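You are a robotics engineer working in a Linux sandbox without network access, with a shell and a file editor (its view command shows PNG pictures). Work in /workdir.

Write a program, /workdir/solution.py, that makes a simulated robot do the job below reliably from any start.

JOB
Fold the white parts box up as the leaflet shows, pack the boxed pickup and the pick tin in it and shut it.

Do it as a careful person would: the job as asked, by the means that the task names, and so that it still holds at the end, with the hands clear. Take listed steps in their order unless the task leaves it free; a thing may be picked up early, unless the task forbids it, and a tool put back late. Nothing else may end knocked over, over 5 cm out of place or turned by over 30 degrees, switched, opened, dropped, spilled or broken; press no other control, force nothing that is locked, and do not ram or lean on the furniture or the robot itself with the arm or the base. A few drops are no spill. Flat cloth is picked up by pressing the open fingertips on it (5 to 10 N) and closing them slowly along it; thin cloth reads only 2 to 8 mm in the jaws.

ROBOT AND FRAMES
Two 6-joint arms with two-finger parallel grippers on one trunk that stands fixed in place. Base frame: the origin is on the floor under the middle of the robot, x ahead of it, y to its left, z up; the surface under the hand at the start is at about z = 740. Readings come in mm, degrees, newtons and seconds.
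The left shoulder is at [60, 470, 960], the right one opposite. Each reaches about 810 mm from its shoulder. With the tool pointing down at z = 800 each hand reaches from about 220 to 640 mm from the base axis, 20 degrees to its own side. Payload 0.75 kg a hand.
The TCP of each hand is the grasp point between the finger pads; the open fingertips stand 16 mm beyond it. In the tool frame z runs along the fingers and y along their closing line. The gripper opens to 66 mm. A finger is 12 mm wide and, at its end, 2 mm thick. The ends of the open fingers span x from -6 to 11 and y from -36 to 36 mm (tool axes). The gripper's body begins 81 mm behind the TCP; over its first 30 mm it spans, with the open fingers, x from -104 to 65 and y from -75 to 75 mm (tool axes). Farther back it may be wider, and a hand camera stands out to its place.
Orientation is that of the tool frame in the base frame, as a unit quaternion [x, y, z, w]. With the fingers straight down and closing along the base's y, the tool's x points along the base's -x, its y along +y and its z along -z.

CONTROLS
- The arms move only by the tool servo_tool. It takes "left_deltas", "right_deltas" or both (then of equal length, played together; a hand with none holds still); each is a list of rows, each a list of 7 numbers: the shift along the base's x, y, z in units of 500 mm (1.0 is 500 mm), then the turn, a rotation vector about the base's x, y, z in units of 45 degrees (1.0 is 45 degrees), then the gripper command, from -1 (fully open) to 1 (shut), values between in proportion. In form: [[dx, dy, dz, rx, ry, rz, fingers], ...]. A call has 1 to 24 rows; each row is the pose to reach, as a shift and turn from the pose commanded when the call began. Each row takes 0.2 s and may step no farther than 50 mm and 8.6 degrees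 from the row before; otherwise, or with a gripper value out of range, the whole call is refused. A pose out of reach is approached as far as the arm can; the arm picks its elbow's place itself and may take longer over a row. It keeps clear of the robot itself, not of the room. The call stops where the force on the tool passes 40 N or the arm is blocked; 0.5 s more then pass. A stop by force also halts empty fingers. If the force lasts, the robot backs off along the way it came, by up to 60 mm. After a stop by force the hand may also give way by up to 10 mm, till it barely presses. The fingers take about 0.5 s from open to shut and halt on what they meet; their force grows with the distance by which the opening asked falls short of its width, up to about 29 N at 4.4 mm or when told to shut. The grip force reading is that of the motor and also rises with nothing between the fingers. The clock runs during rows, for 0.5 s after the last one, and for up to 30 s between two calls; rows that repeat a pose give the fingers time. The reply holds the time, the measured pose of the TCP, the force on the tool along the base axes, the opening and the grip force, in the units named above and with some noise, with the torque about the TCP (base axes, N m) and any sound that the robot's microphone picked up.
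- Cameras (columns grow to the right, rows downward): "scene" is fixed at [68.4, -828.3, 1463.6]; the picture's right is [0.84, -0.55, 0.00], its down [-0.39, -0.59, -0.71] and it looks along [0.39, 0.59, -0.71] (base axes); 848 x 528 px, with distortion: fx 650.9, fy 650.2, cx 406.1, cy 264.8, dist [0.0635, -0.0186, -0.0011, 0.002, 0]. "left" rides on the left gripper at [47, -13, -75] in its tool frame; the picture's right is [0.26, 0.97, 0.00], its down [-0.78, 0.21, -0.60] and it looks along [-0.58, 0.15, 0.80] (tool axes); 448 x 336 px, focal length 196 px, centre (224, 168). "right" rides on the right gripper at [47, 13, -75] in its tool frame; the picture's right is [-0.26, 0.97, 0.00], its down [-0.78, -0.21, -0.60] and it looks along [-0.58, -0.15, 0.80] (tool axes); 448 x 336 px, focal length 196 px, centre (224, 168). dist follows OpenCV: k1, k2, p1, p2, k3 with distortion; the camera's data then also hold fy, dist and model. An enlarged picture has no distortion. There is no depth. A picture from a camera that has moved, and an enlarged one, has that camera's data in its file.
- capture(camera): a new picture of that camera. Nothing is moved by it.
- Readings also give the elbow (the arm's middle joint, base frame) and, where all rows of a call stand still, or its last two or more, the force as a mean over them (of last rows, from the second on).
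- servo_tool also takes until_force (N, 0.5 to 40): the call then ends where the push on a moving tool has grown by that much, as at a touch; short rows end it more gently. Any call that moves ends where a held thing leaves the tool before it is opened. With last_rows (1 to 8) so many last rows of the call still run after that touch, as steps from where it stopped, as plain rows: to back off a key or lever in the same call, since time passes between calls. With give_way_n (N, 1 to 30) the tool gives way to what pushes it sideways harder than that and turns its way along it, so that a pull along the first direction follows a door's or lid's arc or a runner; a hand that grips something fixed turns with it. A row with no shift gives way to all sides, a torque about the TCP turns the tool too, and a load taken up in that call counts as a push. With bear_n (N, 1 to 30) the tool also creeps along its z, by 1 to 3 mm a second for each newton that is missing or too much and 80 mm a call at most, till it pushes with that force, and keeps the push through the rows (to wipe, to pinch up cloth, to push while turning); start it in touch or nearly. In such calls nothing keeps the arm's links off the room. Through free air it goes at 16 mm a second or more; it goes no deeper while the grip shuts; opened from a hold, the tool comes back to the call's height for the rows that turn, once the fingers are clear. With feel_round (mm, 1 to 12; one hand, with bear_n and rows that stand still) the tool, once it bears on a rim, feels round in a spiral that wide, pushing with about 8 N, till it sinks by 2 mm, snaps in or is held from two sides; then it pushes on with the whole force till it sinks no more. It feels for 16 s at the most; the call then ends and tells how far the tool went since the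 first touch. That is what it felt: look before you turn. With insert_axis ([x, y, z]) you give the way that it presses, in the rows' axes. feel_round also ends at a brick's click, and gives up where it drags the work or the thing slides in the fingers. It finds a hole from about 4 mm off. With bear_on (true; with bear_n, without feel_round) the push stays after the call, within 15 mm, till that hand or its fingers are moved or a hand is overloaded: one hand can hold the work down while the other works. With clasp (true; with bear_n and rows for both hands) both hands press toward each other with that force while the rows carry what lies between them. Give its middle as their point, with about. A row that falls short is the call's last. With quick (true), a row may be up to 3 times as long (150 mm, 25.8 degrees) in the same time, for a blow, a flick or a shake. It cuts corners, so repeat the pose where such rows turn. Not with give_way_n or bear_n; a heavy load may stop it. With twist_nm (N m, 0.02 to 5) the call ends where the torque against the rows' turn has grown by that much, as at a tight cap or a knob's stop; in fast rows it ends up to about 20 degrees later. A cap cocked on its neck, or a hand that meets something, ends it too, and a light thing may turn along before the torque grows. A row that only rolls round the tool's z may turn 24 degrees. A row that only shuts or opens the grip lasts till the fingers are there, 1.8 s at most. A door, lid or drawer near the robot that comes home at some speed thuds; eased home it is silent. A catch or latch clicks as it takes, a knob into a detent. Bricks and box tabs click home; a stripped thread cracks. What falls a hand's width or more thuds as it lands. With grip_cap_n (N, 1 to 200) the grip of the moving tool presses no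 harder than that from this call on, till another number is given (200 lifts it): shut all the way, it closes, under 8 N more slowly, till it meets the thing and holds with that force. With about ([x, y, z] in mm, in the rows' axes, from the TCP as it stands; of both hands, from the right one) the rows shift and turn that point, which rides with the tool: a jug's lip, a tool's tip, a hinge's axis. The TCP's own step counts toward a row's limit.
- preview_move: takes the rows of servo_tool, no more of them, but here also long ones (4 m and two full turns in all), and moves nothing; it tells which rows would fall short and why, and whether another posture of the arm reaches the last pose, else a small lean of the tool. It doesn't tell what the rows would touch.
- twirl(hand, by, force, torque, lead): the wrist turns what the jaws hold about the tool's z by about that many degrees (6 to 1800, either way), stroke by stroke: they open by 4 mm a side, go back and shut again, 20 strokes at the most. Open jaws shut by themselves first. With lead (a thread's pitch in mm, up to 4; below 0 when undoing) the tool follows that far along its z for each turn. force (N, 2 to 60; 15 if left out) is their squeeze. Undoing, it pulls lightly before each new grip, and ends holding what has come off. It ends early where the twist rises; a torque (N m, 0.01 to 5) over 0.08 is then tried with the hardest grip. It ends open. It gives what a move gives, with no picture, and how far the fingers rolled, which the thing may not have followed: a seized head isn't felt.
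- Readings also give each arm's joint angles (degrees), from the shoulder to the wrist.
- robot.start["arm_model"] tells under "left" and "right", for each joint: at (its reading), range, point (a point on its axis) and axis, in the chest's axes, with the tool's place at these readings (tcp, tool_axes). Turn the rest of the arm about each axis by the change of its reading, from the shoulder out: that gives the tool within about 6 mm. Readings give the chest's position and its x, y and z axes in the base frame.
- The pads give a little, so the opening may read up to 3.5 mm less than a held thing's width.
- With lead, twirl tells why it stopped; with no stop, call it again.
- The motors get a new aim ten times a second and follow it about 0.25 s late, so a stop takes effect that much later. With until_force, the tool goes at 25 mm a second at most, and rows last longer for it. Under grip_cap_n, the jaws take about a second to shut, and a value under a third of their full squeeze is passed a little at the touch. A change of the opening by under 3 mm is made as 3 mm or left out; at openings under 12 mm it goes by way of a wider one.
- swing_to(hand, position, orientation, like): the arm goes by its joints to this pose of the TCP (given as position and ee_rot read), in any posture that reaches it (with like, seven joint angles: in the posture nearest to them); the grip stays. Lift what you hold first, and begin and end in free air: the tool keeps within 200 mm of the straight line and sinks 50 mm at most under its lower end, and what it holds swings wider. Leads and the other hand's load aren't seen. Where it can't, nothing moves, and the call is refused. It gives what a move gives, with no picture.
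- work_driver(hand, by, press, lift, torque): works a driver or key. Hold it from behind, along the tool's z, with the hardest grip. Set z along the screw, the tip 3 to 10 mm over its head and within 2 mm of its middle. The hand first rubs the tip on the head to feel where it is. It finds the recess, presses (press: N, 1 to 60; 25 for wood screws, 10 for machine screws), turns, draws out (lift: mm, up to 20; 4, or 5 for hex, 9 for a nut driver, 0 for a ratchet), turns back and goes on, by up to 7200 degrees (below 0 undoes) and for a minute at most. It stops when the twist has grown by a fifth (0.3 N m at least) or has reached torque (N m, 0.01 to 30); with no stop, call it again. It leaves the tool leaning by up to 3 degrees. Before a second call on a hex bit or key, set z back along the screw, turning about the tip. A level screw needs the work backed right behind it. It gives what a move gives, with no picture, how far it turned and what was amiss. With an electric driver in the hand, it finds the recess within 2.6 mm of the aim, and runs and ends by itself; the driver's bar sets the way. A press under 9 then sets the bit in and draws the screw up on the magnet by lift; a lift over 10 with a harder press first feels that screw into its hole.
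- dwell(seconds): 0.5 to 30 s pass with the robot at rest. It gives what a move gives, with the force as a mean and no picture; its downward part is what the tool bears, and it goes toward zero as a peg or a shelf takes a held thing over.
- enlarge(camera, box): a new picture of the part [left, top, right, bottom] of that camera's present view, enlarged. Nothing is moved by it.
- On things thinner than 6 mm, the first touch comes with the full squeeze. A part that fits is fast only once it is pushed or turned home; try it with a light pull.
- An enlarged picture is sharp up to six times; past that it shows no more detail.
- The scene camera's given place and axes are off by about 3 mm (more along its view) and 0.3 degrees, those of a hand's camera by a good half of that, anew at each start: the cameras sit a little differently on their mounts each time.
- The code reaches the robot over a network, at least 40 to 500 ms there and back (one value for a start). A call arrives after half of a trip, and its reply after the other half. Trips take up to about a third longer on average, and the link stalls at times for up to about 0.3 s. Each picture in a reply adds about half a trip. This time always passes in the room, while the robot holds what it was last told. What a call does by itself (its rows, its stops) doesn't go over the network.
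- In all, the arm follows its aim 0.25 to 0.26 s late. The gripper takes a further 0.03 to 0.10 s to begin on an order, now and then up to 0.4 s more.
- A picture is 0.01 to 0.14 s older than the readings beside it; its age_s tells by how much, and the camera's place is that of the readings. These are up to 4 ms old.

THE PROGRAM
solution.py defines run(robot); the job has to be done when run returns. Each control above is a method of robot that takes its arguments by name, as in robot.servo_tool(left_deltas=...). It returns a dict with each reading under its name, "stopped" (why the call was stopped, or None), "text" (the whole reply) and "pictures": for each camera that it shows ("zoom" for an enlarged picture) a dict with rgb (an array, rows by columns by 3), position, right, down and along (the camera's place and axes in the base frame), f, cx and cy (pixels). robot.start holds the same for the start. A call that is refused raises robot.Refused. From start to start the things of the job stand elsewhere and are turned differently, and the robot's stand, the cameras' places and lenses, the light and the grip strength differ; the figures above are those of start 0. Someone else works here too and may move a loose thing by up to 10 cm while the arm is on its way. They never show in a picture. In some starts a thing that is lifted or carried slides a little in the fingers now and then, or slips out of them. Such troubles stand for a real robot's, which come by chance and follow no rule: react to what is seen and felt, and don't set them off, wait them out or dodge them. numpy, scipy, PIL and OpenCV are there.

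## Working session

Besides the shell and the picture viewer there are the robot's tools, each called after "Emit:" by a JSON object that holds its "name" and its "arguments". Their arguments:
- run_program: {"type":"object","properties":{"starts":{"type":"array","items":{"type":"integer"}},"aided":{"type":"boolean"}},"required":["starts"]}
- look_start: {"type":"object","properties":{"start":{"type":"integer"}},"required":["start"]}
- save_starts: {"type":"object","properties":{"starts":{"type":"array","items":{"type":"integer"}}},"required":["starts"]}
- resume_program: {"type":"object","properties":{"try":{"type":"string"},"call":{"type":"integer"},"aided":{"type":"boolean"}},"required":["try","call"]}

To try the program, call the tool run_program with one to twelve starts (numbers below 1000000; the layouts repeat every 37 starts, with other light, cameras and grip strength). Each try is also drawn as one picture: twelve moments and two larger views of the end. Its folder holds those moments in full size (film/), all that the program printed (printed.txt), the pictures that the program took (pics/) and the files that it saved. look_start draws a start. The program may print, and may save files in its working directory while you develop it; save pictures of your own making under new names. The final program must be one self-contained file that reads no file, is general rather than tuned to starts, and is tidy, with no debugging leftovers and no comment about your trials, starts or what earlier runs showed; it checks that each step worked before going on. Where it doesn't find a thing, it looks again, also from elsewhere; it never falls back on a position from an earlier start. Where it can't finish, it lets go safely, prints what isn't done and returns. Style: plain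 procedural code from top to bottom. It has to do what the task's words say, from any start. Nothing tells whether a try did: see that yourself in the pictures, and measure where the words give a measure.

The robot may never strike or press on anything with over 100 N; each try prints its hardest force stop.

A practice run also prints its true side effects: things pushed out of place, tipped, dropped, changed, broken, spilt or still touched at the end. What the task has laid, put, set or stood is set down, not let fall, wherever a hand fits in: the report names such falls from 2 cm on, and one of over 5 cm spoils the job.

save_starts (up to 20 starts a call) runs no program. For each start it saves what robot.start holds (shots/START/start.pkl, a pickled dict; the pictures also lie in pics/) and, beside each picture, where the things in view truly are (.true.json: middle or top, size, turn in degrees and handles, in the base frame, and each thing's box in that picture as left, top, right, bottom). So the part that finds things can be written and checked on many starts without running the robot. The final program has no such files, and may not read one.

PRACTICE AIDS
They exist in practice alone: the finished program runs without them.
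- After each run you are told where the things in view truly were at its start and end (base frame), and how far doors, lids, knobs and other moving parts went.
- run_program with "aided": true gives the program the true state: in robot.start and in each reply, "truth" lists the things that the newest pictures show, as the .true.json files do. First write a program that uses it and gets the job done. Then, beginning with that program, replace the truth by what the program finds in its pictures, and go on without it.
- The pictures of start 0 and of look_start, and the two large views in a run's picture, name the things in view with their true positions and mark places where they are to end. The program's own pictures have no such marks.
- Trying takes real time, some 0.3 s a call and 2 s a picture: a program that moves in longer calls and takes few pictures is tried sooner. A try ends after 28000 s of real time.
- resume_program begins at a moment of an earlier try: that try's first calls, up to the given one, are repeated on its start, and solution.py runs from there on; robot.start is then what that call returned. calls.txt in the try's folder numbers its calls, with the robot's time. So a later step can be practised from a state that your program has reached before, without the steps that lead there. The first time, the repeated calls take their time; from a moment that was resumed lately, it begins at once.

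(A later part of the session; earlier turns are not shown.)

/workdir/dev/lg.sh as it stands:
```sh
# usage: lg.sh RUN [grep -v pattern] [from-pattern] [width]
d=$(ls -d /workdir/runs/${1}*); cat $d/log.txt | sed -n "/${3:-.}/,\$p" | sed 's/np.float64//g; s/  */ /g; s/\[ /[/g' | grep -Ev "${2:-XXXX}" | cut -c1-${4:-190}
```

```bash
cd /workdir; sh dev/lg.sh 037 'choose|CHECK|^ look[0-9]+ [lr][0-9/]+ box' . 170 | sed 's/ box=\[[^]]*\]//; s/ tip=\[[^]]*\]//'
```

```text
STEP get_ready 0
 look1 s486/503 off=[-1.4 -11.5 -0.3]
 look2 s471/490 off=[-2.6 -11.1 -0.2]
 see pickup s [(array([553.6, 204.1, 187.7]), 0.6)] || [554. 213. 750. -171. 0.]
 see tin s [(array([375.8, 266.8, 5.9]), 0.4)] || [377. 276. 749. -58. 0.]
 edge 204.0
 look16 s485/502 off=[-2.9 -0.9 -0.3]
 look17 s471/489 off=[-3. -0.9 -0.3]
 see pickup s [(array([553.9, 214.5, 7.7]), 0.6)] || [554. 213. 750. -171. 0.]
 see tin s [(array([375.9, 277.4, 5.8]), 0.4)] || [377. 276. 749. -58. 0.]
 edge 204.0
STEP raise_sides 0
 see pickup s [(array([553.9, 214.5, 187.7]), 0.6)] || [554. 213. 750. -171. 0.]
 see tin s [(array([375.9, 277.4, 2.4]), 0.4)] || [377. 276. 749. -58. 0.]
 slide [325. -105.9 -8.3] [392. -95. 0.] {'left': 25, 'right': 25}
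 look25 s521/521 off=[-1.5 0. -0.1]
bite far side -0 r #60 miss=[2. 0.5 0.4] F=[1 2 20] w=66.0/0.2 | box=392,-95,-3 t0
 gripped 57.7 expected 59.7
done inset 8 r #62 miss=[-8.3 0.5 -8.9] F=[-1 1 12] w=23.6/0.1 | Sf=2 box=395,-95,-3 t0
 look27 s305/306 r32/33 s396/402 r107/108 Sf=1~1(2) off=[-3.2 -1. 0.3]
bite far side 1 r #70 miss=[1.8 1.8 0.4] F=[-6 -5 19] w=66.0/0.1 | 
 gripped 58.3 expected 59.7
done inset 8 r #72 miss=[1.8 3.2 0.7] F=[8 5 16] w=51.5/5.0 | Sf=48
 look29 s307/308 r27/27 s402/404 r95/96 Sf=19~1(20) off=[-3. -0.9 -0.5]
 slide [386. -94.9 -4.5] [392. -95. 0.] {'left': 25, 'right': 25}
 look32 s521/521 off=[-3.4 -0.7 -0. ]
bite far side 19 r #97 miss=[0.2 0.8 0.6] F=[-5 -2 20] w=66.0/0.1 | Sf=20 box=393,-93,-1 t0
 gripped 60.1 expected 61.0
done inset 12 r #99 miss=[1.5 1.5 -0.1] F=[6 4 13] w=47.1/4.9 | Sf=65 box=389,-93,-1 t0
 look34 s301/301 r18/18 s392/396 r84/85 Sf=32~1(32) off=[-3.2 -0.9 -0.4]
 slide [380.8 -93.9 -1.4] [392. -95. 0.] {'right': 25}
 look36 s521/521 off=[-3.1 -0.6 -0.6]
bite far side 32 r #118 miss=[1.8 2.3 1.1] F=[-2 0 20] w=66.0/0.1 | Sf=32 box=395,-92,-1 t0
 gripped 57.0 expected 61.0
done inset 16 r #120 miss=[-4.4 2.4 -2.9] F=[2 2 17] w=33.8/0.0 | Sf=100
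 look38 s290/291 r23/23 s385/391 r97/97 Sf=55~0(55) off=[-3.7 -0.6 -0.6]
bite far side 55 r #128 miss=[0.3 -0.8 1.2] F=[-1 -1 21] w=66.0/0.1 | Sf=55
done inset 30 r #130 miss=[4.1 -0.2 3.3] F=[4 2 20] w=16.1/7.7 | Sf=139 Eff=-5 Ebf=-5
 look40 s284/288 r24/24 s350/376 r93/98 Sf=73~0(74) Eff=0~1(-0) Ebf=0~1(-0) off=[-3.1 -0.5 -0.5]
bite near side -0 r #138 miss=[-1.2 -0.5 1. ] F=[1 2 20] w=65.4/0.1 | Sf=74 Eff=-0 Ebf=-0 box=391,-91,-1 t0
 gripped 58.3 expected 59.7
done inset 8 r #140 miss=[0.2 -0.4 1.9] F=[-9 -8 30] w=54.2/7.2 | Sn=49
 look42 s250/282 r84/84 s354/395 r162/164 Sn=20~1(20) off=[-2.9 -0.7 -0.6]
bite near side 20 r #148 miss=[0.3 0.6 1.3] F=[0 1 20] w=66.0/0.0 | Sn=20 box=393,-89,-2 t0
 gripped 59.5 expected 61.0
done inset 12 r #150 miss=[1.8 0.8 1.3] F=[-9 -9 28] w=51.1/7.6 | Sn=71
 look44 s236/266 r78/78 s335/381 r154/157 Sn=33~0(34) off=[-2.9 -1.3 0.4]
bite near side 33 r #159 miss=[-0.3 0.4 0.8] F=[3 3 14] w=66.0/0.0 | Sn=34 box=399,-86,-2 t0
done inset 17 r #161 miss=[-2.7 0.1 2.5] F=[-12 -9 32] w=8.1/12.7 | Sn=138 Efn=-4 Ebn=-4
 look46 s263/302 r75/76 s334/414 r122/147 Sn=71~0(72) Efn=-0~1(-0) Ebn=-1~1(-0) off=[-2.8 -1.2 -0.3]
 slide [404.2 -87.2 -1.3] [392. -95. 0.] {'right': 25}
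 look48 s421/480 off=[-3.1 -1.4 0. ]
 look50 NOFIT r20/22 off=[-2.9 -1.4 -0.1]
 look51 s280/385 off=[-3. -1.4 0. ]
press far (152, 6) r #186 miss=[7.3 1.5 7.7] F=[5 -1 11] w=0.0/2.8 | Sf=140 Sn=72 Eff=-6 Efn=-0 Ebf=-6 Ebn=-0 box=396,-94,-1 t0
press far (158, 9) r #187 miss=[7.2 1.3 9.6] F=[5 -1 16] w=0.0/2.6 | Sf=144 Eff=-13 Ebf=-13
press far (162, 12) r #188 miss=[7. 1.4 10.4] F=[7 1 20] w=0.0/1.9 | Sf=147 Eff=-21 Ebf=-21
press far (165, 15) r #189 miss=[6.7 1.5 10.9] F=[6 0 23] w=0.0/2.5 | Sf=149 Eff=-28 Ebf=-28
press far (168, 18) r #190 miss=[6.5 1.5 11.4] F=[7 1 28] w=0.0/2.9 | Sf=152 Eff=-37 Ebf=-37
 look52 s258/332 r25/28 s305/417 r33/45 Sf=88~0(88) Eff=-19~1(-18) Ebf=-18~1(-18) off=[-3.3 -1.6 -0.2]
 look53 NOFIT r21/22 off=[-3.3 -1.6 -0.2]
 look54 s312/347 off=[-3.3 -1.5 -0.3]
press near (152, 6) r #200 miss=[-2.9 0.7 4.6] F=[-11 -9 18] w=0.0/2.7 | Sf=88 Sn=144 Eff=-18 Efn=-14 Ebf=-18 Ebn=-14
press near (158, 9) r #201 miss=[-2.9 0.9 6.6] F=[-12 -8 24] w=0.0/3.1 | Sn=148 Efn=-23 Ebn=-24 box=398,-93,0 t0
press near (162, 12) r #202 miss=[-2.7 0.9 7.2] F=[-14 -11 27] w=0.0/3.0 | Sn=151 Efn=-33 Ebn=-33
 look55 s293/313 r13/13 s303/331 r23/31 Sn=86~4(86) Efn=3~2(-16) Ebn=-20~5(-16) off=[-3.2 -1.2 -0.5] BAD
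STEP turn_ears_in 0
near back ear r #220 miss=[0.3 -1.4 -0.7] F=[-4 -2 0] w=30.4/0.5 | Sn=86 Efn=-16 Ebn=40 box=397,-91,0 t0
near back ear r #221 miss=[-0.8 -1.6 -1.3] F=[-3 -3 1] w=30.4/0.0 | Ebn=99
near back ear r #222 miss=[1.3 0. 0.3] F=[3 2 -2] w=30.4/0.0 | Ebn=50
 look58 s260/292 r94/113 s306/358 r97/137 Sn=86~0(86) Ebn=50~1(50) off=[-3.2 -0.5 -0.6]
near back ear r #229 miss=[-1.9 1.6 -2.7] F=[-3 -3 2] w=51.1/0.2 | Ebn=103
near back ear r #230 miss=[-1.1 0.6 -2.7] F=[-3 -1 2] w=17.1/0.6 | Sn=94 Ebn=161
near back ear r #231 miss=[1.4 0.1 -2.6] F=[2 1 1] w=8.1/15.8 | Ebn=172
near back ear r #232 miss=[-0.1 3.6 -0.2] F=[3 3 -2] w=58.3/0.1 | Sn=83 Ebn=100
near back ear r #233 miss=[1.3 1.4 -0.1] F=[3 3 -3] w=55.2/0.0 | Ebn=96
 look60 s227/264 r105/107 s281/358 r129/159 Sn=82~0(83) Ebn=96~1(96) off=[-3.3 -0.8 -0.5]
far back ear r #240 miss=[-0.1 2.6 0.7] F=[4 1 -3] w=30.1/0.8 | Ebf=44
far back ear r #241 miss=[0.3 2.6 -0.4] F=[-3 -3 1] w=29.8/0.0 | Ebf=104
far back ear r #242 miss=[0.6 0.9 -2.7] F=[-4 -1 2] w=29.8/0.0 | Ebf=53
 look62 s208/262 r109/130 s273/360 r119/149 Sf=86~0(87) Ebf=54~1(53) off=[-3.7 -0.6 -0.6]
far back ear r #249 miss=[-0.9 1.5 0.1] F=[-4 -3 2] w=50.8/0.0 | Ebf=102 box=396,-89,0 t0
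far back ear r #250 miss=[0.5 -0.6 -1.2] F=[-2 -1 0] w=18.3/1.2 | Sf=94 Ebf=159
far back ear r #251 miss=[-0.3 -2.6 -0.6] F=[-8 -7 6] w=7.8/13.7 | Ebf=172
far back ear r #252 miss=[0.4 1.6 0.9] F=[4 3 -3] w=58.0/0.1 | Sf=86 Ebf=97
far back ear r #253 miss=[0.1 1.5 1.4] F=[4 3 -2] w=58.0/0.0 | Ebf=95
 look64 s198/251 r146/167 s261/334 r169/217 Sf=85~0(86) Ebf=95~0(95) off=[-4.3 -1.3 0.3]
 slide [391.7 -90.3 -0.7] [392. -35. 0.] {'right': 25}
 look66 s430/460 off=[-3.2 -1.3 -0.2]
far front ear l #279 miss=[-1.9 -2. 2.9] F=[5 -3 -4] w=30.4/0.1 | Eff=43 box=399,-38,-1 t0
far front ear l #280 miss=[-0.1 -0.8 2.5] F=[-5 3 2] w=30.1/0.0 | Eff=100
far front ear l #281 miss=[0.5 0.6 1.4] F=[-3 3 1] w=30.1/0.1 | Eff=51
 look69 s262/280 l112/134 s309/340 l120/153 Sf=85~0(85) Eff=51~1(51) off=[-2.8 -1.6 -0.1]
far front ear l #288 miss=[1.3 -3.3 1.5] F=[-4 4 1] w=51.1/0.1 | Eff=102
far front ear l #289 miss=[2.4 -0.8 0.7] F=[-2 2 2] w=16.7/1.0 | Sf=89 Eff=162
far front ear l #290 miss=[-0.1 1.2 1.7] F=[-8 8 5] w=7.8/18.6 | Sf=92 Eff=172
far front ear l #291 miss=[0.5 -1.3 -0.2] F=[6 -3 -3] w=58.0/0.1 | Sf=86 Eff=95
far front ear l #292 miss=[1.4 -1.3 0.4] F=[5 -3 -3] w=58.0/0.0 | 
 look71 s259/273 l98/102 s306/333 l131/156 Sf=85~0(86) Eff=96~0(95) off=[-3.2 -1. -0.3]
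near front ear l #299 miss=[1.2 -1.5 0.4] F=[-2 3 2] w=30.4/0.4 | Sn=85 Efn=42
near front ear l #300 miss=[0.5 -1. 0.2] F=[-2 6 0] w=30.1/0.5 | Efn=102
near front ear l #301 miss=[2.1 0.5 0.9] F=[4 -4 -3] w=30.1/0.1 | Efn=52
 look73 s228/263 l91/101 s276/345 l99/146 Sn=86~0(85) Efn=48~1(52) off=[-2.9 -1.2 -0.3]
near front ear l #308 miss=[-0.5 -2.4 -0.2] F=[-2 3 2] w=50.8/0.1 | Efn=101
near front ear l #309 miss=[-5.3 -1.7 -1.2] F=[-3 4 2] w=9.6/0.4 | Sn=92 Efn=171 box=401,-39,-1 t0
near front ear l #310 miss=[0.9 0.5 -0.7] F=[0 4 8] w=7.8/20.2 | 
near front ear l #311 miss=[-0.4 -0.9 -0.8] F=[2 -4 -1] w=57.7/0.1 | Sn=84 Efn=97
near front ear l #312 miss=[-0.9 -1.1 -0.2] F=[4 -4 -1] w=57.7/0.1 | 
 look75 s216/233 l87/96 s269/323 l120/149 Sn=83~0(84) Efn=97~0(96) off=[-2.9 -0.9 -0.5]
STEP close_front 0
bite top -2 l #326 miss=[-0.4 0.2 -0.2] F=[4 -6 16] w=66.0/1.1 | 
 gripped 60.5 expected 61.7
done inset 5 l #328 miss=[-1.1 -0. -0. ] F=[-6 12 27] w=56.4/7.2 | Sn=86 Efn=113 T=17 I=33 box=399,-39,-1 t0
 look77 s260/352 l46/63 s313/414 l108/125 I=8~1(11) off=[-2.9 -1.1 -0.3]
bite top 12 l #336 miss=[0.2 0.8 -0.3] F=[4 -3 16] w=66.0/0.0 | Efn=96 T=4 I=11
 gripped 58.0 expected 61.0
done inset 5 l #338 miss=[-0.6 -0.2 -0.9] F=[-6 12 26] w=52.7/8.2 | Efn=113 T=12 I=49
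 look79 s265/351 l45/66 s317/412 l109/128 T=9~1(4) I=16~1(21) off=[-2.8 -1.6 -0.5] BAD
 look80 r186/256 T=9~1(4) off=[-2.9 -1.6 -0.5]
 look81 l72/150 T=9~1(4) off=[-2.4 1.2 -0.6]
 . l #352 miss=[1.8 1.2 0.3] F=[-3 3 3] w=0.0/22.3 | Efn=96 T=5 I=21 box=398,-45,-1 t0
 . l #353 miss=[4.8 3.4 1.5] F=[1 1 -3] w=0.0/22.1 | F=12 T=14 I=40
 . l #354 miss=[5. 1.9 0.8] F=[1 2 -3] w=15.8/0.1 | F=25 T=15 I=43
 . l #355 miss=[6. 4. -1.1] F=[-4 4 2] w=32.9/0.0 | F=37
 . l #356 miss=[3.6 2.4 -0.4] F=[-3 4 3] w=49.9/0.1 | F=54
 . l #357 miss=[4.4 1. 0.6] F=[-3 4 4] w=66.0/0.0 | F=71
 . l #358 miss=[4.3 1.6 1.7] F=[-2 3 5] w=66.0/0.2 | F=87 T=18 I=50
 . l #359 miss=[3.9 1.8 0.4] F=[-1 2 5] w=66.0/0.1 | F=90 I=70
 . l #360 miss=[4.1 3.5 -0.9] F=[-4 3 4] w=58.6/1.0 | I=92
 . l #361 miss=[4.1 1.1 1.2] F=[-4 3 3] w=49.0/0.9 | Eff=92 Efn=94 I=108
 . l #362 miss=[0.4 -4.2 2. ] F=[-1 0 2] w=41.5/6.5 | Eff=89 Efn=90 F=88 T=14 I=118
 STOP stopped in row 2 (left hand): the held thing left the tool; the commanded pose is now the measured one
 STOP stopped in row 2 (left hand): the held thing left the tool; the commanded pose is now the measured one
 STOP stopped in row 2 (left hand): the held thing left the tool; the commanded pose is now the measured one
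 . l #365 miss=[0. 0. 0.] F=[-1 -1 1] w=31.6/3.4 | Sf=88 Sn=88 Ebn=93 F=90 I=132 box=397,-42,-1 t0
 . l #366 miss=[-2.5 -1.1 -2.7] F=[0 1 1] w=25.7/10.8 | T=23
 . l #367 miss=[-3.1 1.2 -3.3] F=[0 2 -3] w=18.3/10.1 | T=38 I=127 box=396,-39,-2 t0
 . l #368 miss=[-1.7 2.2 -3.3] F=[1 -1 -2] w=11.2/9.9 | T=52 I=123
pinch l #369 miss=[-1.6 2.5 -4.8] F=[6 -7 -2] w=8.1/27.9 | T=58 I=121
pinch l #370 miss=[-1.6 2.5 -4.3] F=[5 -5 -3] w=8.1/27.9 | 
pinch l #371 miss=[-1.5 2.8 -3.5] F=[5 -5 -3] w=8.1/28.2 | 
pinch l #372 miss=[-1.4 2.8 -3. ] F=[4 -5 -3] w=8.1/27.9 | 
 look82 NOFIT l16/69 F=90~1(52) T=80~4(33) I=99~4(78) Eff=95~1(89) Efn=96~1(89) Ebn=96~1(92) off=[-1.4 -14.8 0.4]
 look83 s167/257 Ebn=96~1(92) off=[-1.9 -1.9 -0.3]
 . l #381 miss=[-0.6 1.6 -1. ] F=[1 -1 7] w=0.0/21.4 | Sf=90 Sn=90 F=50 T=35 I=88 box=397,-30,-2 t0
 . l #382 miss=[-0.9 2.4 -1.4] F=[1 0 10] w=0.0/22.0 | 
 . l #383 miss=[-0.9 2.7 -1.5] F=[3 -1 15] w=0.0/22.1 | Eff=88
 . l #384 miss=[-0.9 2.7 -1.6] F=[1 -1 17] w=0.0/21.6 | 
 look84 l63/107 Ebn=96~1(92) off=[-2.7 -0.2 -0.3]
 . l #391 miss=[-0.3 -0. -0.8] F=[1 -2 8] w=0.0/22.5 | F=49
 . l #392 miss=[-0.5 0.3 -1. ] F=[1 -2 10] w=0.0/22.0 | 
 . l #393 miss=[-0.6 0.6 -1.1] F=[4 -5 15] w=0.0/21.9 | 
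 . l #394 miss=[-0.9 1. -1.3] F=[3 -3 17] w=0.0/21.8 | 
 look85 l44/76 Ebn=96~1(92) off=[-2.2 1.1 -0.4]
 . l #401 miss=[-0.3 0.4 -0.4] F=[0 1 9] w=0.0/22.1 | 
 . l #402 miss=[-0.2 0.3 -0.6] F=[-4 4 12] w=0.0/22.0 | Eff=89 Efn=92
 . l #403 miss=[-0.1 0.2 -0.6] F=[-1 1 17] w=0.0/21.7 | 
 . l #404 miss=[-0.1 0.2 -0.7] F=[0 0 22] w=0.0/21.7 | Eff=91 Efn=94
FAILED the tabs do not click home
```

```bash
cd /workdir; ls; wc -l src/*.py
```

```text
bak
dev
pics
runs
shots
solution.py
src
start0
  149 src/a_base.py
  265 src/b_see.py
  150 src/c_room.py
  175 src/d_move.py
   91 src/dev.py
  270 src/e_plan.py
  250 src/f_fold.py
  152 src/g_pack.py
  107 src/h_lid.py
  118 src/i_run.py
    3 src/t_exp.py
 1730 total
```

```bash
cd /workdir; cat src/a_base.py src/b_see.py
```

```text
import itertools

import cv2
import numpy as np
from scipy.optimize import least_squares
from scipy.spatial.transform import Rotation

HANDS = ('left', 'right')
UP = np.array([0., 0., 1.])
BENCH = 740.
NOW = {}    # the robot, its last readings and what is known about the room


class Failed(Exception):
    """A step did not work and cannot be made good."""


def unit(v):
    v = np.asarray(v, float)
    return v / np.linalg.norm(v)


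def turn(*degrees):
    """Rotation matrix of a rotation vector in degrees."""
    return cv2.Rodrigues(np.radians(np.array(degrees, float).ravel()))[0]


def turn_of(R):
    """Rotation vector of a rotation matrix, in degrees."""
    return Rotation.from_matrix(R).as_rotvec(degrees=True)


def sin(degrees):
    return np.sin(np.radians(degrees))


def cos(degrees):
    return np.cos(np.radians(degrees))


# ---------------------------------------------------------------- the arms' geometry

SHOULDER = {'left': np.array([60., 470, 960]), 'right': np.array([60., -470, 960])}
JOINT_LOW = np.array([-175., -104, 2, -175, -105, -175])
JOINT_HIGH = np.array([175., 70, 178, 175, 126, 175])
FLANGE = np.array([[0., 0, 1], [0, 1, 0], [-1, 0, 0]])
UPPER_ARM, FOREARM, HAND_LENGTH = np.array([60., 0, 300]), 300., 199.8


def forward(hand, q):
    """TCP position and axes at joint angles q, then each joint's axis and a point on it."""
    waist = turn(0, 0, q[0])
    fore = waist @ turn(0, q[1] + q[2] - 90, 0)
    rolled = fore @ turn(q[3], 0, 0)
    palm = rolled @ turn(0, q[4], 0)
    shoulder = SHOULDER[hand]
    elbow = shoulder + waist @ turn(0, q[1], 0) @ UPPER_ARM
    wrist = elbow + FOREARM * fore[:, 0]
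    axes = np.array([UP, waist[:, 1], waist[:, 1], fore[:, 0], rolled[:, 1], palm[:, 0]])
    points = np.array([shoulder, shoulder, elbow, wrist, wrist, wrist])
    return wrist + HAND_LENGTH * palm[:, 0], palm @ turn(q[5], 0, 0) @ FLANGE, axes, points


def inverse(hand, p, R):
    """Joint angles for a TCP pose, elbow up and wrist bent down; None if it is too far."""
    w = p - HAND_LENGTH * R[:, 2] - SHOULDER[hand]
    d, a = np.linalg.norm(w), np.linalg.norm(UPPER_ARM)
    if d >= a + FOREARM:
        return None
    rise = np.arcsin(w[2] / d)
    upper = rise + np.arccos((a * a + d * d - FOREARM ** 2) / (2 * a * d)) + np.arctan2(UPPER_ARM[0], UPPER_ARM[2])
    lower = rise - np.arccos((FOREARM ** 2 + d * d - a * a) / (2 * FOREARM * d))
    q = np.degrees([np.arctan2(w[1], w[0]), np.pi / 2 - upper, upper - lower])
    M = (turn(0, 0, q[0]) @ turn(0, q[1] + q[2] - 90, 0)).T @ R @ FLANGE.T
    wrist = [np.arctan2(M[1, 0], -M[2, 0]), np.arccos(np.clip(M[0, 0], -1, 1)), np.arctan2(M[0, 1], M[0, 2])]
    return np.r_[q, np.degrees(wrist)]


def read_pose(reply, hand):
    return np.array(reply[hand + '_position'], float), Rotation.from_quat(reply[hand + '_ee_rot']).as_matrix()


# ---------------------------------------------------------------- the blank's geometry
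# Box frame: origin on the bench under the floor's middle, u across the blank, v toward the
# front wall, z up. Panel: parent, point on the crease, its axis, outline, which edges are cut.

HALF_CARD = 1.5


def make_panels():
    panels = {'floor': (None, None, None, [(86.5, -81.6), (86.5, 81.6), (-86.5, 81.6), (-86.5, -81.6)], [])}
    for name, parent, v, half, cuts in (
            ('front', 'floor', 81.6, [(88, 81.6), (88, 132.5)], [0, 2]),
            ('top', 'front', 132.5, [(88, 132.5), (84, 139.5)], []),
            ('inner', 'top', 139.5, [(84, 139.5), (81, 189.3)], [0, 2]),
            ('back', 'floor', -81.6, [(87, -81.6), (87, -134)], [0, 2]),
            ('lid', 'back', -134, [(82.5, -134), (82.5, -287)], []),
            ('flap', 'lid', -287, [(77.7, -288.5), (66, -331.7)], [0, 1, 2])):
        panels[name] = (parent, (0, v), (np.sign(v), 0), half + [(-a, b) for a, b in half[::-1]], cuts)
    for side, s in (('far', 1), ('near', -1)):
        wall = [(86.5, -79), (138.2, -79), (138.2, 79), (86.5, 79)]
        ear = [(136.3, 79), (136.3, 118.7), (126.7, 138.6), (90, 138.6), (90, 79)]
        wing = [(82.5, -139), (91, -142), (99, -148), (108, -157), (126.5, -188), (126.5, -265), (82.5, -281.5)]
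        panels[side + ' side'] = ('floor', (s * 86.5, 0), (0, -s), [(s * u, v) for u, v in wall], [1])
        for end, e in (('front', 1), ('back', -1)):
            outline = [(s * u, e * v) for u, v in ear]
            panels[f'{side} {end} ear'] = (side + ' side', (0, e * 79), (e, 0), outline, [0, 1, 2, 3])
        panels[side + ' wing'] = ('lid', (s * 82.5, 0), (0, -s), [(s * u, v) for u, v in wing], range(6))
    return panels


PANELS = make_panels()
CREASES = list(PANELS)[1:]


def make_edge_points():
    """Points along the cut edges of the flat blank: panel, place, tangent, outward normal."""
    lines = [(name, poly[c], poly[(c + 1) % len(poly)], np.mean(poly, 0))
             for name, (_, _, _, poly, cuts) in PANELS.items() for c in cuts]
    for s in (1, -1):
        lines += [('floor', (s * 29.3, 73), (s * 66.3, 73), (0, 0)),
                  ('floor', (s * 29.3, 77.7), (s * 66.3, 77.7), (0, 100)),
                  ('inner', (0, 189.3), (s * 30.3, 189.3), (0, 0)),
                  ('inner', (s * 30.3, 192.3), (s * 64.3, 192.3), (0, 0)),
                  ('inner', (s * 64.3, 189.3), (s * 81, 189.3), (0, 0))]
    points = []
    for name, a, b, inside in lines:
        a, b, inside = np.r_[a, 0.], np.r_[b, 0.], np.r_[inside, 0.]
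        length, along = np.linalg.norm(b - a), unit(b - a)
        out = np.cross(along, UP) * np.sign(np.cross(along, UP) @ (a - inside))
        for d in np.linspace(2.5, length - 2.5, max(2, int(length / 4))):
            points.append((name, a + d * along, along, out))
    return [np.array(column) for column in zip(*points)]


EDGE_PANEL, EDGE_PLACE, EDGE_ALONG, EDGE_OUT = make_edge_points()


def panel_frames(angles):
    """For each panel, the rotation and shift that take its flat places to the box frame."""
    frames = {'floor': (np.eye(3), HALF_CARD * UP)}
    for name, angle in zip(CREASES, angles):
        parent, point, axis, _, _ = PANELS[name]
        R, point = turn(axis[0] * angle, axis[1] * angle, 0), np.r_[point, 0]
        above, shift = frames[parent]
        frames[name] = (above @ R, shift + above @ (point - R @ point))
    return frames


# ---------------------------------------------------------------- seeing the blank
# One Kalman filter holds the blank's place, its creases, each arm's joint and camera errors and
# the scene camera's error. Pictures correct it through the blank's cut edges.

PLACE = np.arange(3)
FOLD = {name: 3 + i for i, name in enumerate(CREASES)}
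ERRORS = {'left': np.arange(17, 29), 'right': np.arange(29, 41), 'scene': np.arange(41, 47)}
JITTER = np.arange(47, 53)
ARM_SPREAD = [1.2, .5, .5, 3, 3, 3] + [2] * 3 + [.2] * 3
MEAN = np.zeros(53)
COVARIANCE = np.diag(np.square([30, 30, 5] + [.05] * 14 + ARM_SPREAD * 2 + [4] * 3 + [.3] * 3 + [1] * 6))


def expect(index, value, spread):
    """Forget what was known about some of the filter's values."""
    index = np.atleast_1d(index)
    if value is not None:
        MEAN[index] = value
    COVARIANCE[index, :] = COVARIANCE[:, index] = 0
    COVARIANCE[index, index] = np.square(spread)


def angle(crease):
    return MEAN[FOLD[crease]]


def doubt(crease):
    return np.sqrt(COVARIANCE[FOLD[crease], FOLD[crease]])


def box_pose(x=MEAN):
    return np.array([x[0], x[1], BENCH]), turn(0, 0, x[2])


def in_box(points):
    origin, axes = box_pose()
    return (np.asarray(points, float) - origin) @ axes


def camera_axes(picture):
    return np.array(picture['position'], float), np.array([picture[k] for k in ('right', 'down', 'along')], float).T


def camera_pose(picture, x=MEAN):
    """True place and axes of a picture's camera, in the base frame."""
    camera = picture['camera']
    error = x[ERRORS[camera]]
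    if camera == 'scene':
        eye, R = camera_axes(picture)
        return eye + error[:3], turn(error[3:]) @ R
    p, R = forward(camera, picture['joints'] + error[:6])[:2]
    place, axes = NOW['mount'][camera]
    return p + R @ (place + error[6:9]), R @ turn(error[9:]) @ axes


def pixels(picture, seen):
    """Pixels of points given in the camera's axes."""
    depth = np.maximum(seen[..., 2], 1e-3)
    x, y = seen[..., 0] / depth, seen[..., 1] / depth
    if picture.get('dist') is not None:
        k1, k2, p1, p2, k3 = picture['dist']
        r2 = np.minimum(x * x + y * y, 2)
        gain = 1 + r2 * (k1 + r2 * (k2 + r2 * k3))
        x, y = x * gain + 2 * p1 * x * y + p2 * (r2 + 2 * x * x), y * gain + p1 * (r2 + 2 * y * y) + 2 * p2 * x * y
    return np.stack([picture['cx'] - .5 + picture['f'] * x,
                     picture['cy'] - .5 + picture.get('fy', picture['f']) * y], -1)


def project(picture, points):
    eye, R = camera_pose(picture)
    return pixels(picture, (points - eye) @ R)


def sample(image, xy):
    xy = np.asarray(xy, np.float32)
    rows = xy.reshape(-1, xy.shape[-2], 2)
    return cv2.remap(image, rows[..., 0], rows[..., 1], cv2.INTER_LINEAR).reshape(xy.shape[:-1] + image.shape[2:])


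def prepare(picture, camera):
    """Add the joint readings, a grey image and a mask of what the dark robot leaves free."""
    picture = dict(picture, camera=camera)
    if camera != 'scene':
        (eye, R), (place, axes) = camera_axes(picture), NOW['mount'][camera]
        picture['joints'] = inverse(camera, eye - R @ axes.T @ place, R @ axes.T)
    rgb = np.asarray(picture['rgb'], np.float32)
    white = np.percentile(rgb.min(2), 95)
    picture['grey'] = cv2.GaussianBlur(rgb.min(2), (0, 0), .7) / white
    dark = cv2.morphologyEx(np.uint8(rgb.max(2) < .3 * white), cv2.MORPH_OPEN, np.ones((9, 9), np.uint8))
    for name, size in (('free', 9), ('open', 1)):
        picture[name] = np.pad(1 - np.float32(cv2.dilate(dark, np.ones((size, size), np.uint8)))[2:-2, 2:-2], 2)
    return picture


def photo(camera, middle=None, half=0):
    """A picture; of the scene camera, enlarged round a point if one is given."""
    if middle is None:
        reply = NOW['robot'].capture(camera=camera)
        note(reply)  # DEV
        return prepare(reply['pictures'][camera], camera)
    corners = project(NOW['overview'], middle + half * np.array([(a, b, 0) for a in (-1, 1) for b in (-1, 1)]))
    centre, size = corners.mean(0), np.array(NOW['overview']['grey'].shape[::-1])
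    extent = size * min(1, (np.ptp(corners, axis=0) / size).max())
    corner = np.clip(centre - extent / 2, 0, size - extent)
    reply = NOW['robot'].enlarge(camera='scene', box=[int(v) for v in np.r_[corner, corner + extent]])
    note(reply)  # DEV
    return prepare(reply['pictures']['zoom'], 'scene')


def view_of(picture, x):
    """The camera's place and axes in the box frame, and the panels' frames, by the values x."""
    (eye, R), (origin, axes) = camera_pose(picture, x), box_pose(x)
    return (eye - origin) @ axes + x[JITTER[:3]], turn(x[JITTER[3:]]) @ axes.T @ R, panel_frames(x[3:17])


def edge_points(eye, frames):
    """The edge points on the faces that look at the eye, with tangent, outward and face normal."""
    place, along, out, face = np.zeros((4,) + EDGE_PLACE.shape)
    for name, (R, shift) in frames.items():
        own = EDGE_PANEL == name
        place[own], face[own] = EDGE_PLACE[own] @ R.T + shift, R[:, 2]
        along[own], out[own] = EDGE_ALONG[own] @ R.T, EDGE_OUT[own] @ R.T
    face *= np.sign(((eye - place) * face).sum(1))[:, None]
    return place + HALF_CARD * face, along, out, face


def hidden(points, eye, frames):
    """Which edge points lie behind another panel."""
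    covered = np.zeros(len(points), bool)
    for name, (R, shift) in frames.items():
        a, e = (points - shift) @ R, (eye - shift) @ R
        part = a[:, 2] / (a[:, 2] - e[2] + 1e-9)
        crossing = a[:, :2] + part[:, None] * (e - a)[:, :2]
        poly = np.array(PANELS[name][3], float)
        normal = (np.roll(poly, -1, 0) - poly)[:, ::-1] * [1, -1]
        normal *= (np.sign(((poly - poly.mean(0)) * normal).sum(1)) / np.linalg.norm(normal, axis=1))[:, None]
        outside = (crossing @ normal.T - (poly * normal).sum(1)).max(1)
        covered |= (part > 0) & (part < 1) & (outside < 2.5) & (EDGE_PANEL != name)
    return covered


def edges_in_view(picture, x, panels):
    """Numbers, pixels and outward image normals of those edge points of some panels that should show."""
    eye, R, frames = view_of(picture, x)
    place, along, out, face = edge_points(eye, frames)
    seen = (place - eye) @ R
    at = pixels(picture, seen)
    normal = (pixels(picture, seen + along @ R) - at)[:, ::-1] * [1, -1]
    cut_shows = ((eye - place) * out).sum(1) > .2 * np.linalg.norm(seen, axis=1)
    normal *= np.sign((normal * (pixels(picture, seen + (out - cut_shows[:, None] * face) @ R) - at)).sum(1))[:, None]
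    normal /= np.linalg.norm(normal, axis=1)[:, None] + 1e-9
    facing = cut_shows | (((eye - place) * face).sum(1) > .06 * np.linalg.norm(seen, axis=1))
    free = sample(picture['free'], np.clip(at, -9, 9999)[None])[0] > .99
    shown = np.nonzero(np.isin(EDGE_PANEL, panels) & (seen[:, 2] > 15) & facing & free & ~hidden(place, eye, frames))[0]
    return shown, at[shown], normal[shown]


def drops(picture, at, normal, offsets):
    """How much the grey falls outward at some offsets along each point's normal."""
    line = at[:, None] + np.asarray(offsets)[:, None] * normal[:, None]
    along = normal[:, None, ::-1] * [1, -1]
    inside, outside = [sum(sample(picture['grey'], line + s * normal[:, None] + k * along) for k in (-1, 0, 1)) / 3
                       for s in (-1, 1)]
    return (inside - outside) * (inside > .45) * (sample(picture['free'], line) > .99)


def match(picture, at, normal, reach):
    """Offset of the nearest clear edge along each normal, and whether there is one."""
    offsets = np.arange(-reach - .5, reach + .6, .5)
    drop = drops(picture, at, normal, offsets)
    before, middle, after = drop[:, :-2], drop[:, 1:-1], drop[:, 2:]
    peak = (middle >= before) & (middle > after) & (middle > .045) & (before > 0) & (after > 0)
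    score = peak * np.minimum(middle, .15) * np.exp(-.7 * (offsets[1:-1] / reach) ** 2)
    best = np.arange(len(at)), score.argmax(1)
    shift = .25 * (before - after)[best] / np.minimum((before - 2 * middle + after)[best], -1e-6)
    return offsets[1:-1][best[1]] + shift, score[best] > 0


def fit_edges(picture, start, panels, reach):
    """Iterated Kalman update from the values start; gives values, covariance and what matched."""
    used = np.r_[PLACE, 3:17, ERRORS[picture['camera']], JITTER]
    prior = np.linalg.inv(COVARIANCE)
    x = start.copy()
    for reach in [r for r in (18, 12, 8, 5, 3, 2) if r <= reach]:
        shown, at, normal = edges_in_view(picture, x, panels)
        if len(shown) < 10:
            return start, COVARIANCE.copy(), shown, np.zeros(len(shown), bool)
        offset, found = match(picture, at, normal, reach)
        J = np.zeros((len(shown), len(x)))
        for i in used:
            eye, R, frames = view_of(picture, x + .05 * np.eye(len(x))[i])
            J[:, i] = ((pixels(picture, (edge_points(eye, frames)[0][shown] - eye) @ R) - at) * normal).sum(1) / .05
        step, scale = np.zeros(len(x)), max(reach / 4, .5)
        for _ in range(8):
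            weight = found / (1 + ((offset - J @ step) / scale) ** 2) ** 2 / (4 * scale ** 2)
            covariance = np.linalg.inv(prior + J.T @ (J * weight[:, None]))
            step = covariance @ (J.T @ (weight * offset) - prior @ (x - MEAN))
        x += step
        good = found & (np.abs(offset - J @ step) < 1.2)
    return x, covariance, shown, good


def support(picture, x, panels, width):
    """By how much the edge points of some panels that lie near an edge outweigh those that do not."""
    shown, at, normal = edges_in_view(picture, x, panels)
    offsets = np.arange(-width, width + 1.)
    near = (drops(picture, at, normal, offsets) if len(shown) else np.zeros((0, len(offsets)))).clip(0, .15)
    return ((near * (1 - .3 * (offsets / width) ** 2)).max(1) - .05).sum()


def scan(pictures, panels, choices, width):
    """The filter's values with all combinations of some choices (index: values), the best supported first."""
    tries = [MEAN.copy() for _ in itertools.product(*choices.values())]
    for x, values in zip(tries, itertools.product(*choices.values())):
        x[list(choices)] = values
    return sorted(tries, key=lambda x: .01 * np.abs(x - MEAN).sum() - sum(support(p, x, panels, width) for p in pictures))


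def update(picture, panels, moved):
    """Correct the filter by some panels in a picture; False, with nothing changed, if they do not fit it."""
    camera, starts = picture['camera'], [MEAN]
    expect(JITTER, 0, [.3] * 3 + [.02] * 3 if camera == 'scene' else [.4] * 3 + [.12] * 3)
    wrist = ERRORS[camera][3:6]
    if camera != 'scene' and COVARIANCE[wrist[0], wrist[0]] > 2:
        starts = scan([picture], panels, dict(zip(wrist, [range(-8, 9, 2)] * 2 + [(-5, 0, 5)])), 5)[:4]
    elif moved > 3:
        steps = np.arange(-round(moved / 2.5), round(moved / 2.5) + 1) * 5.
        starts += scan([picture], panels, {0: MEAN[0] + steps, 1: MEAN[1] + steps}, 4)[:2]
    x, covariance, shown, good = max((fit_edges(picture, start, panels, 12 if moved else 5) for start in starts),
                                     key=lambda fit: fit[3].sum())
    show_fit(picture, x, shown, good, moved)  # DEV
    fits = good.sum() >= max(30, .45 * len(shown))
    if fits:
        MEAN[:], COVARIANCE[:] = x, covariance
    return fits


def carried_by(crease):
    """A crease's panel and all panels that hang on it."""
    return [crease] + [name for child in CREASES if PANELS[child][0] == crease for name in carried_by(child)]


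def look(pictures, moved=1., unsure=None):
    """Correct the filter by some pictures; False if the blank fits none of them.
    The blank may have moved by some mm, and unsure gives the least and most that some creases may be at."""
    unsure = unsure or {}
    keep_look(pictures, moved, unsure)  # DEV
    drift = np.r_[moved, moved, moved / 3, [.4] * 14, ([.03] * 6 + [0] * 6) * 2, [0] * 12]
    COVARIANCE[:] += np.diag(np.square(drift))
    sure = [name for name in PANELS if not any(name in carried_by(crease) for crease in unsure)]
    fits = False
    for picture in pictures:
        fits |= update(picture, sure, min(moved, 3) if fits else moved)
    if fits and unsure:
        for crease in sorted(unsure, key=CREASES.index):
            lower = [name for other in carried_by(crease)[1:] if other in unsure for name in carried_by(other)]
            own = [name for name in carried_by(crease) if name not in lower] + lower * (crease in ('back', 'lid'))
            x = scan(pictures, own, {FOLD[crease]: np.arange(unsure[crease][0], unsure[crease][1] + 1, 2.)}, 3)[0]
            expect(FOLD[crease], x[FOLD[crease]], 5)
        for picture in pictures:
            update(picture, list(PANELS), 0)
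    done_look(fits, unsure)  # DEV
    return fits
```

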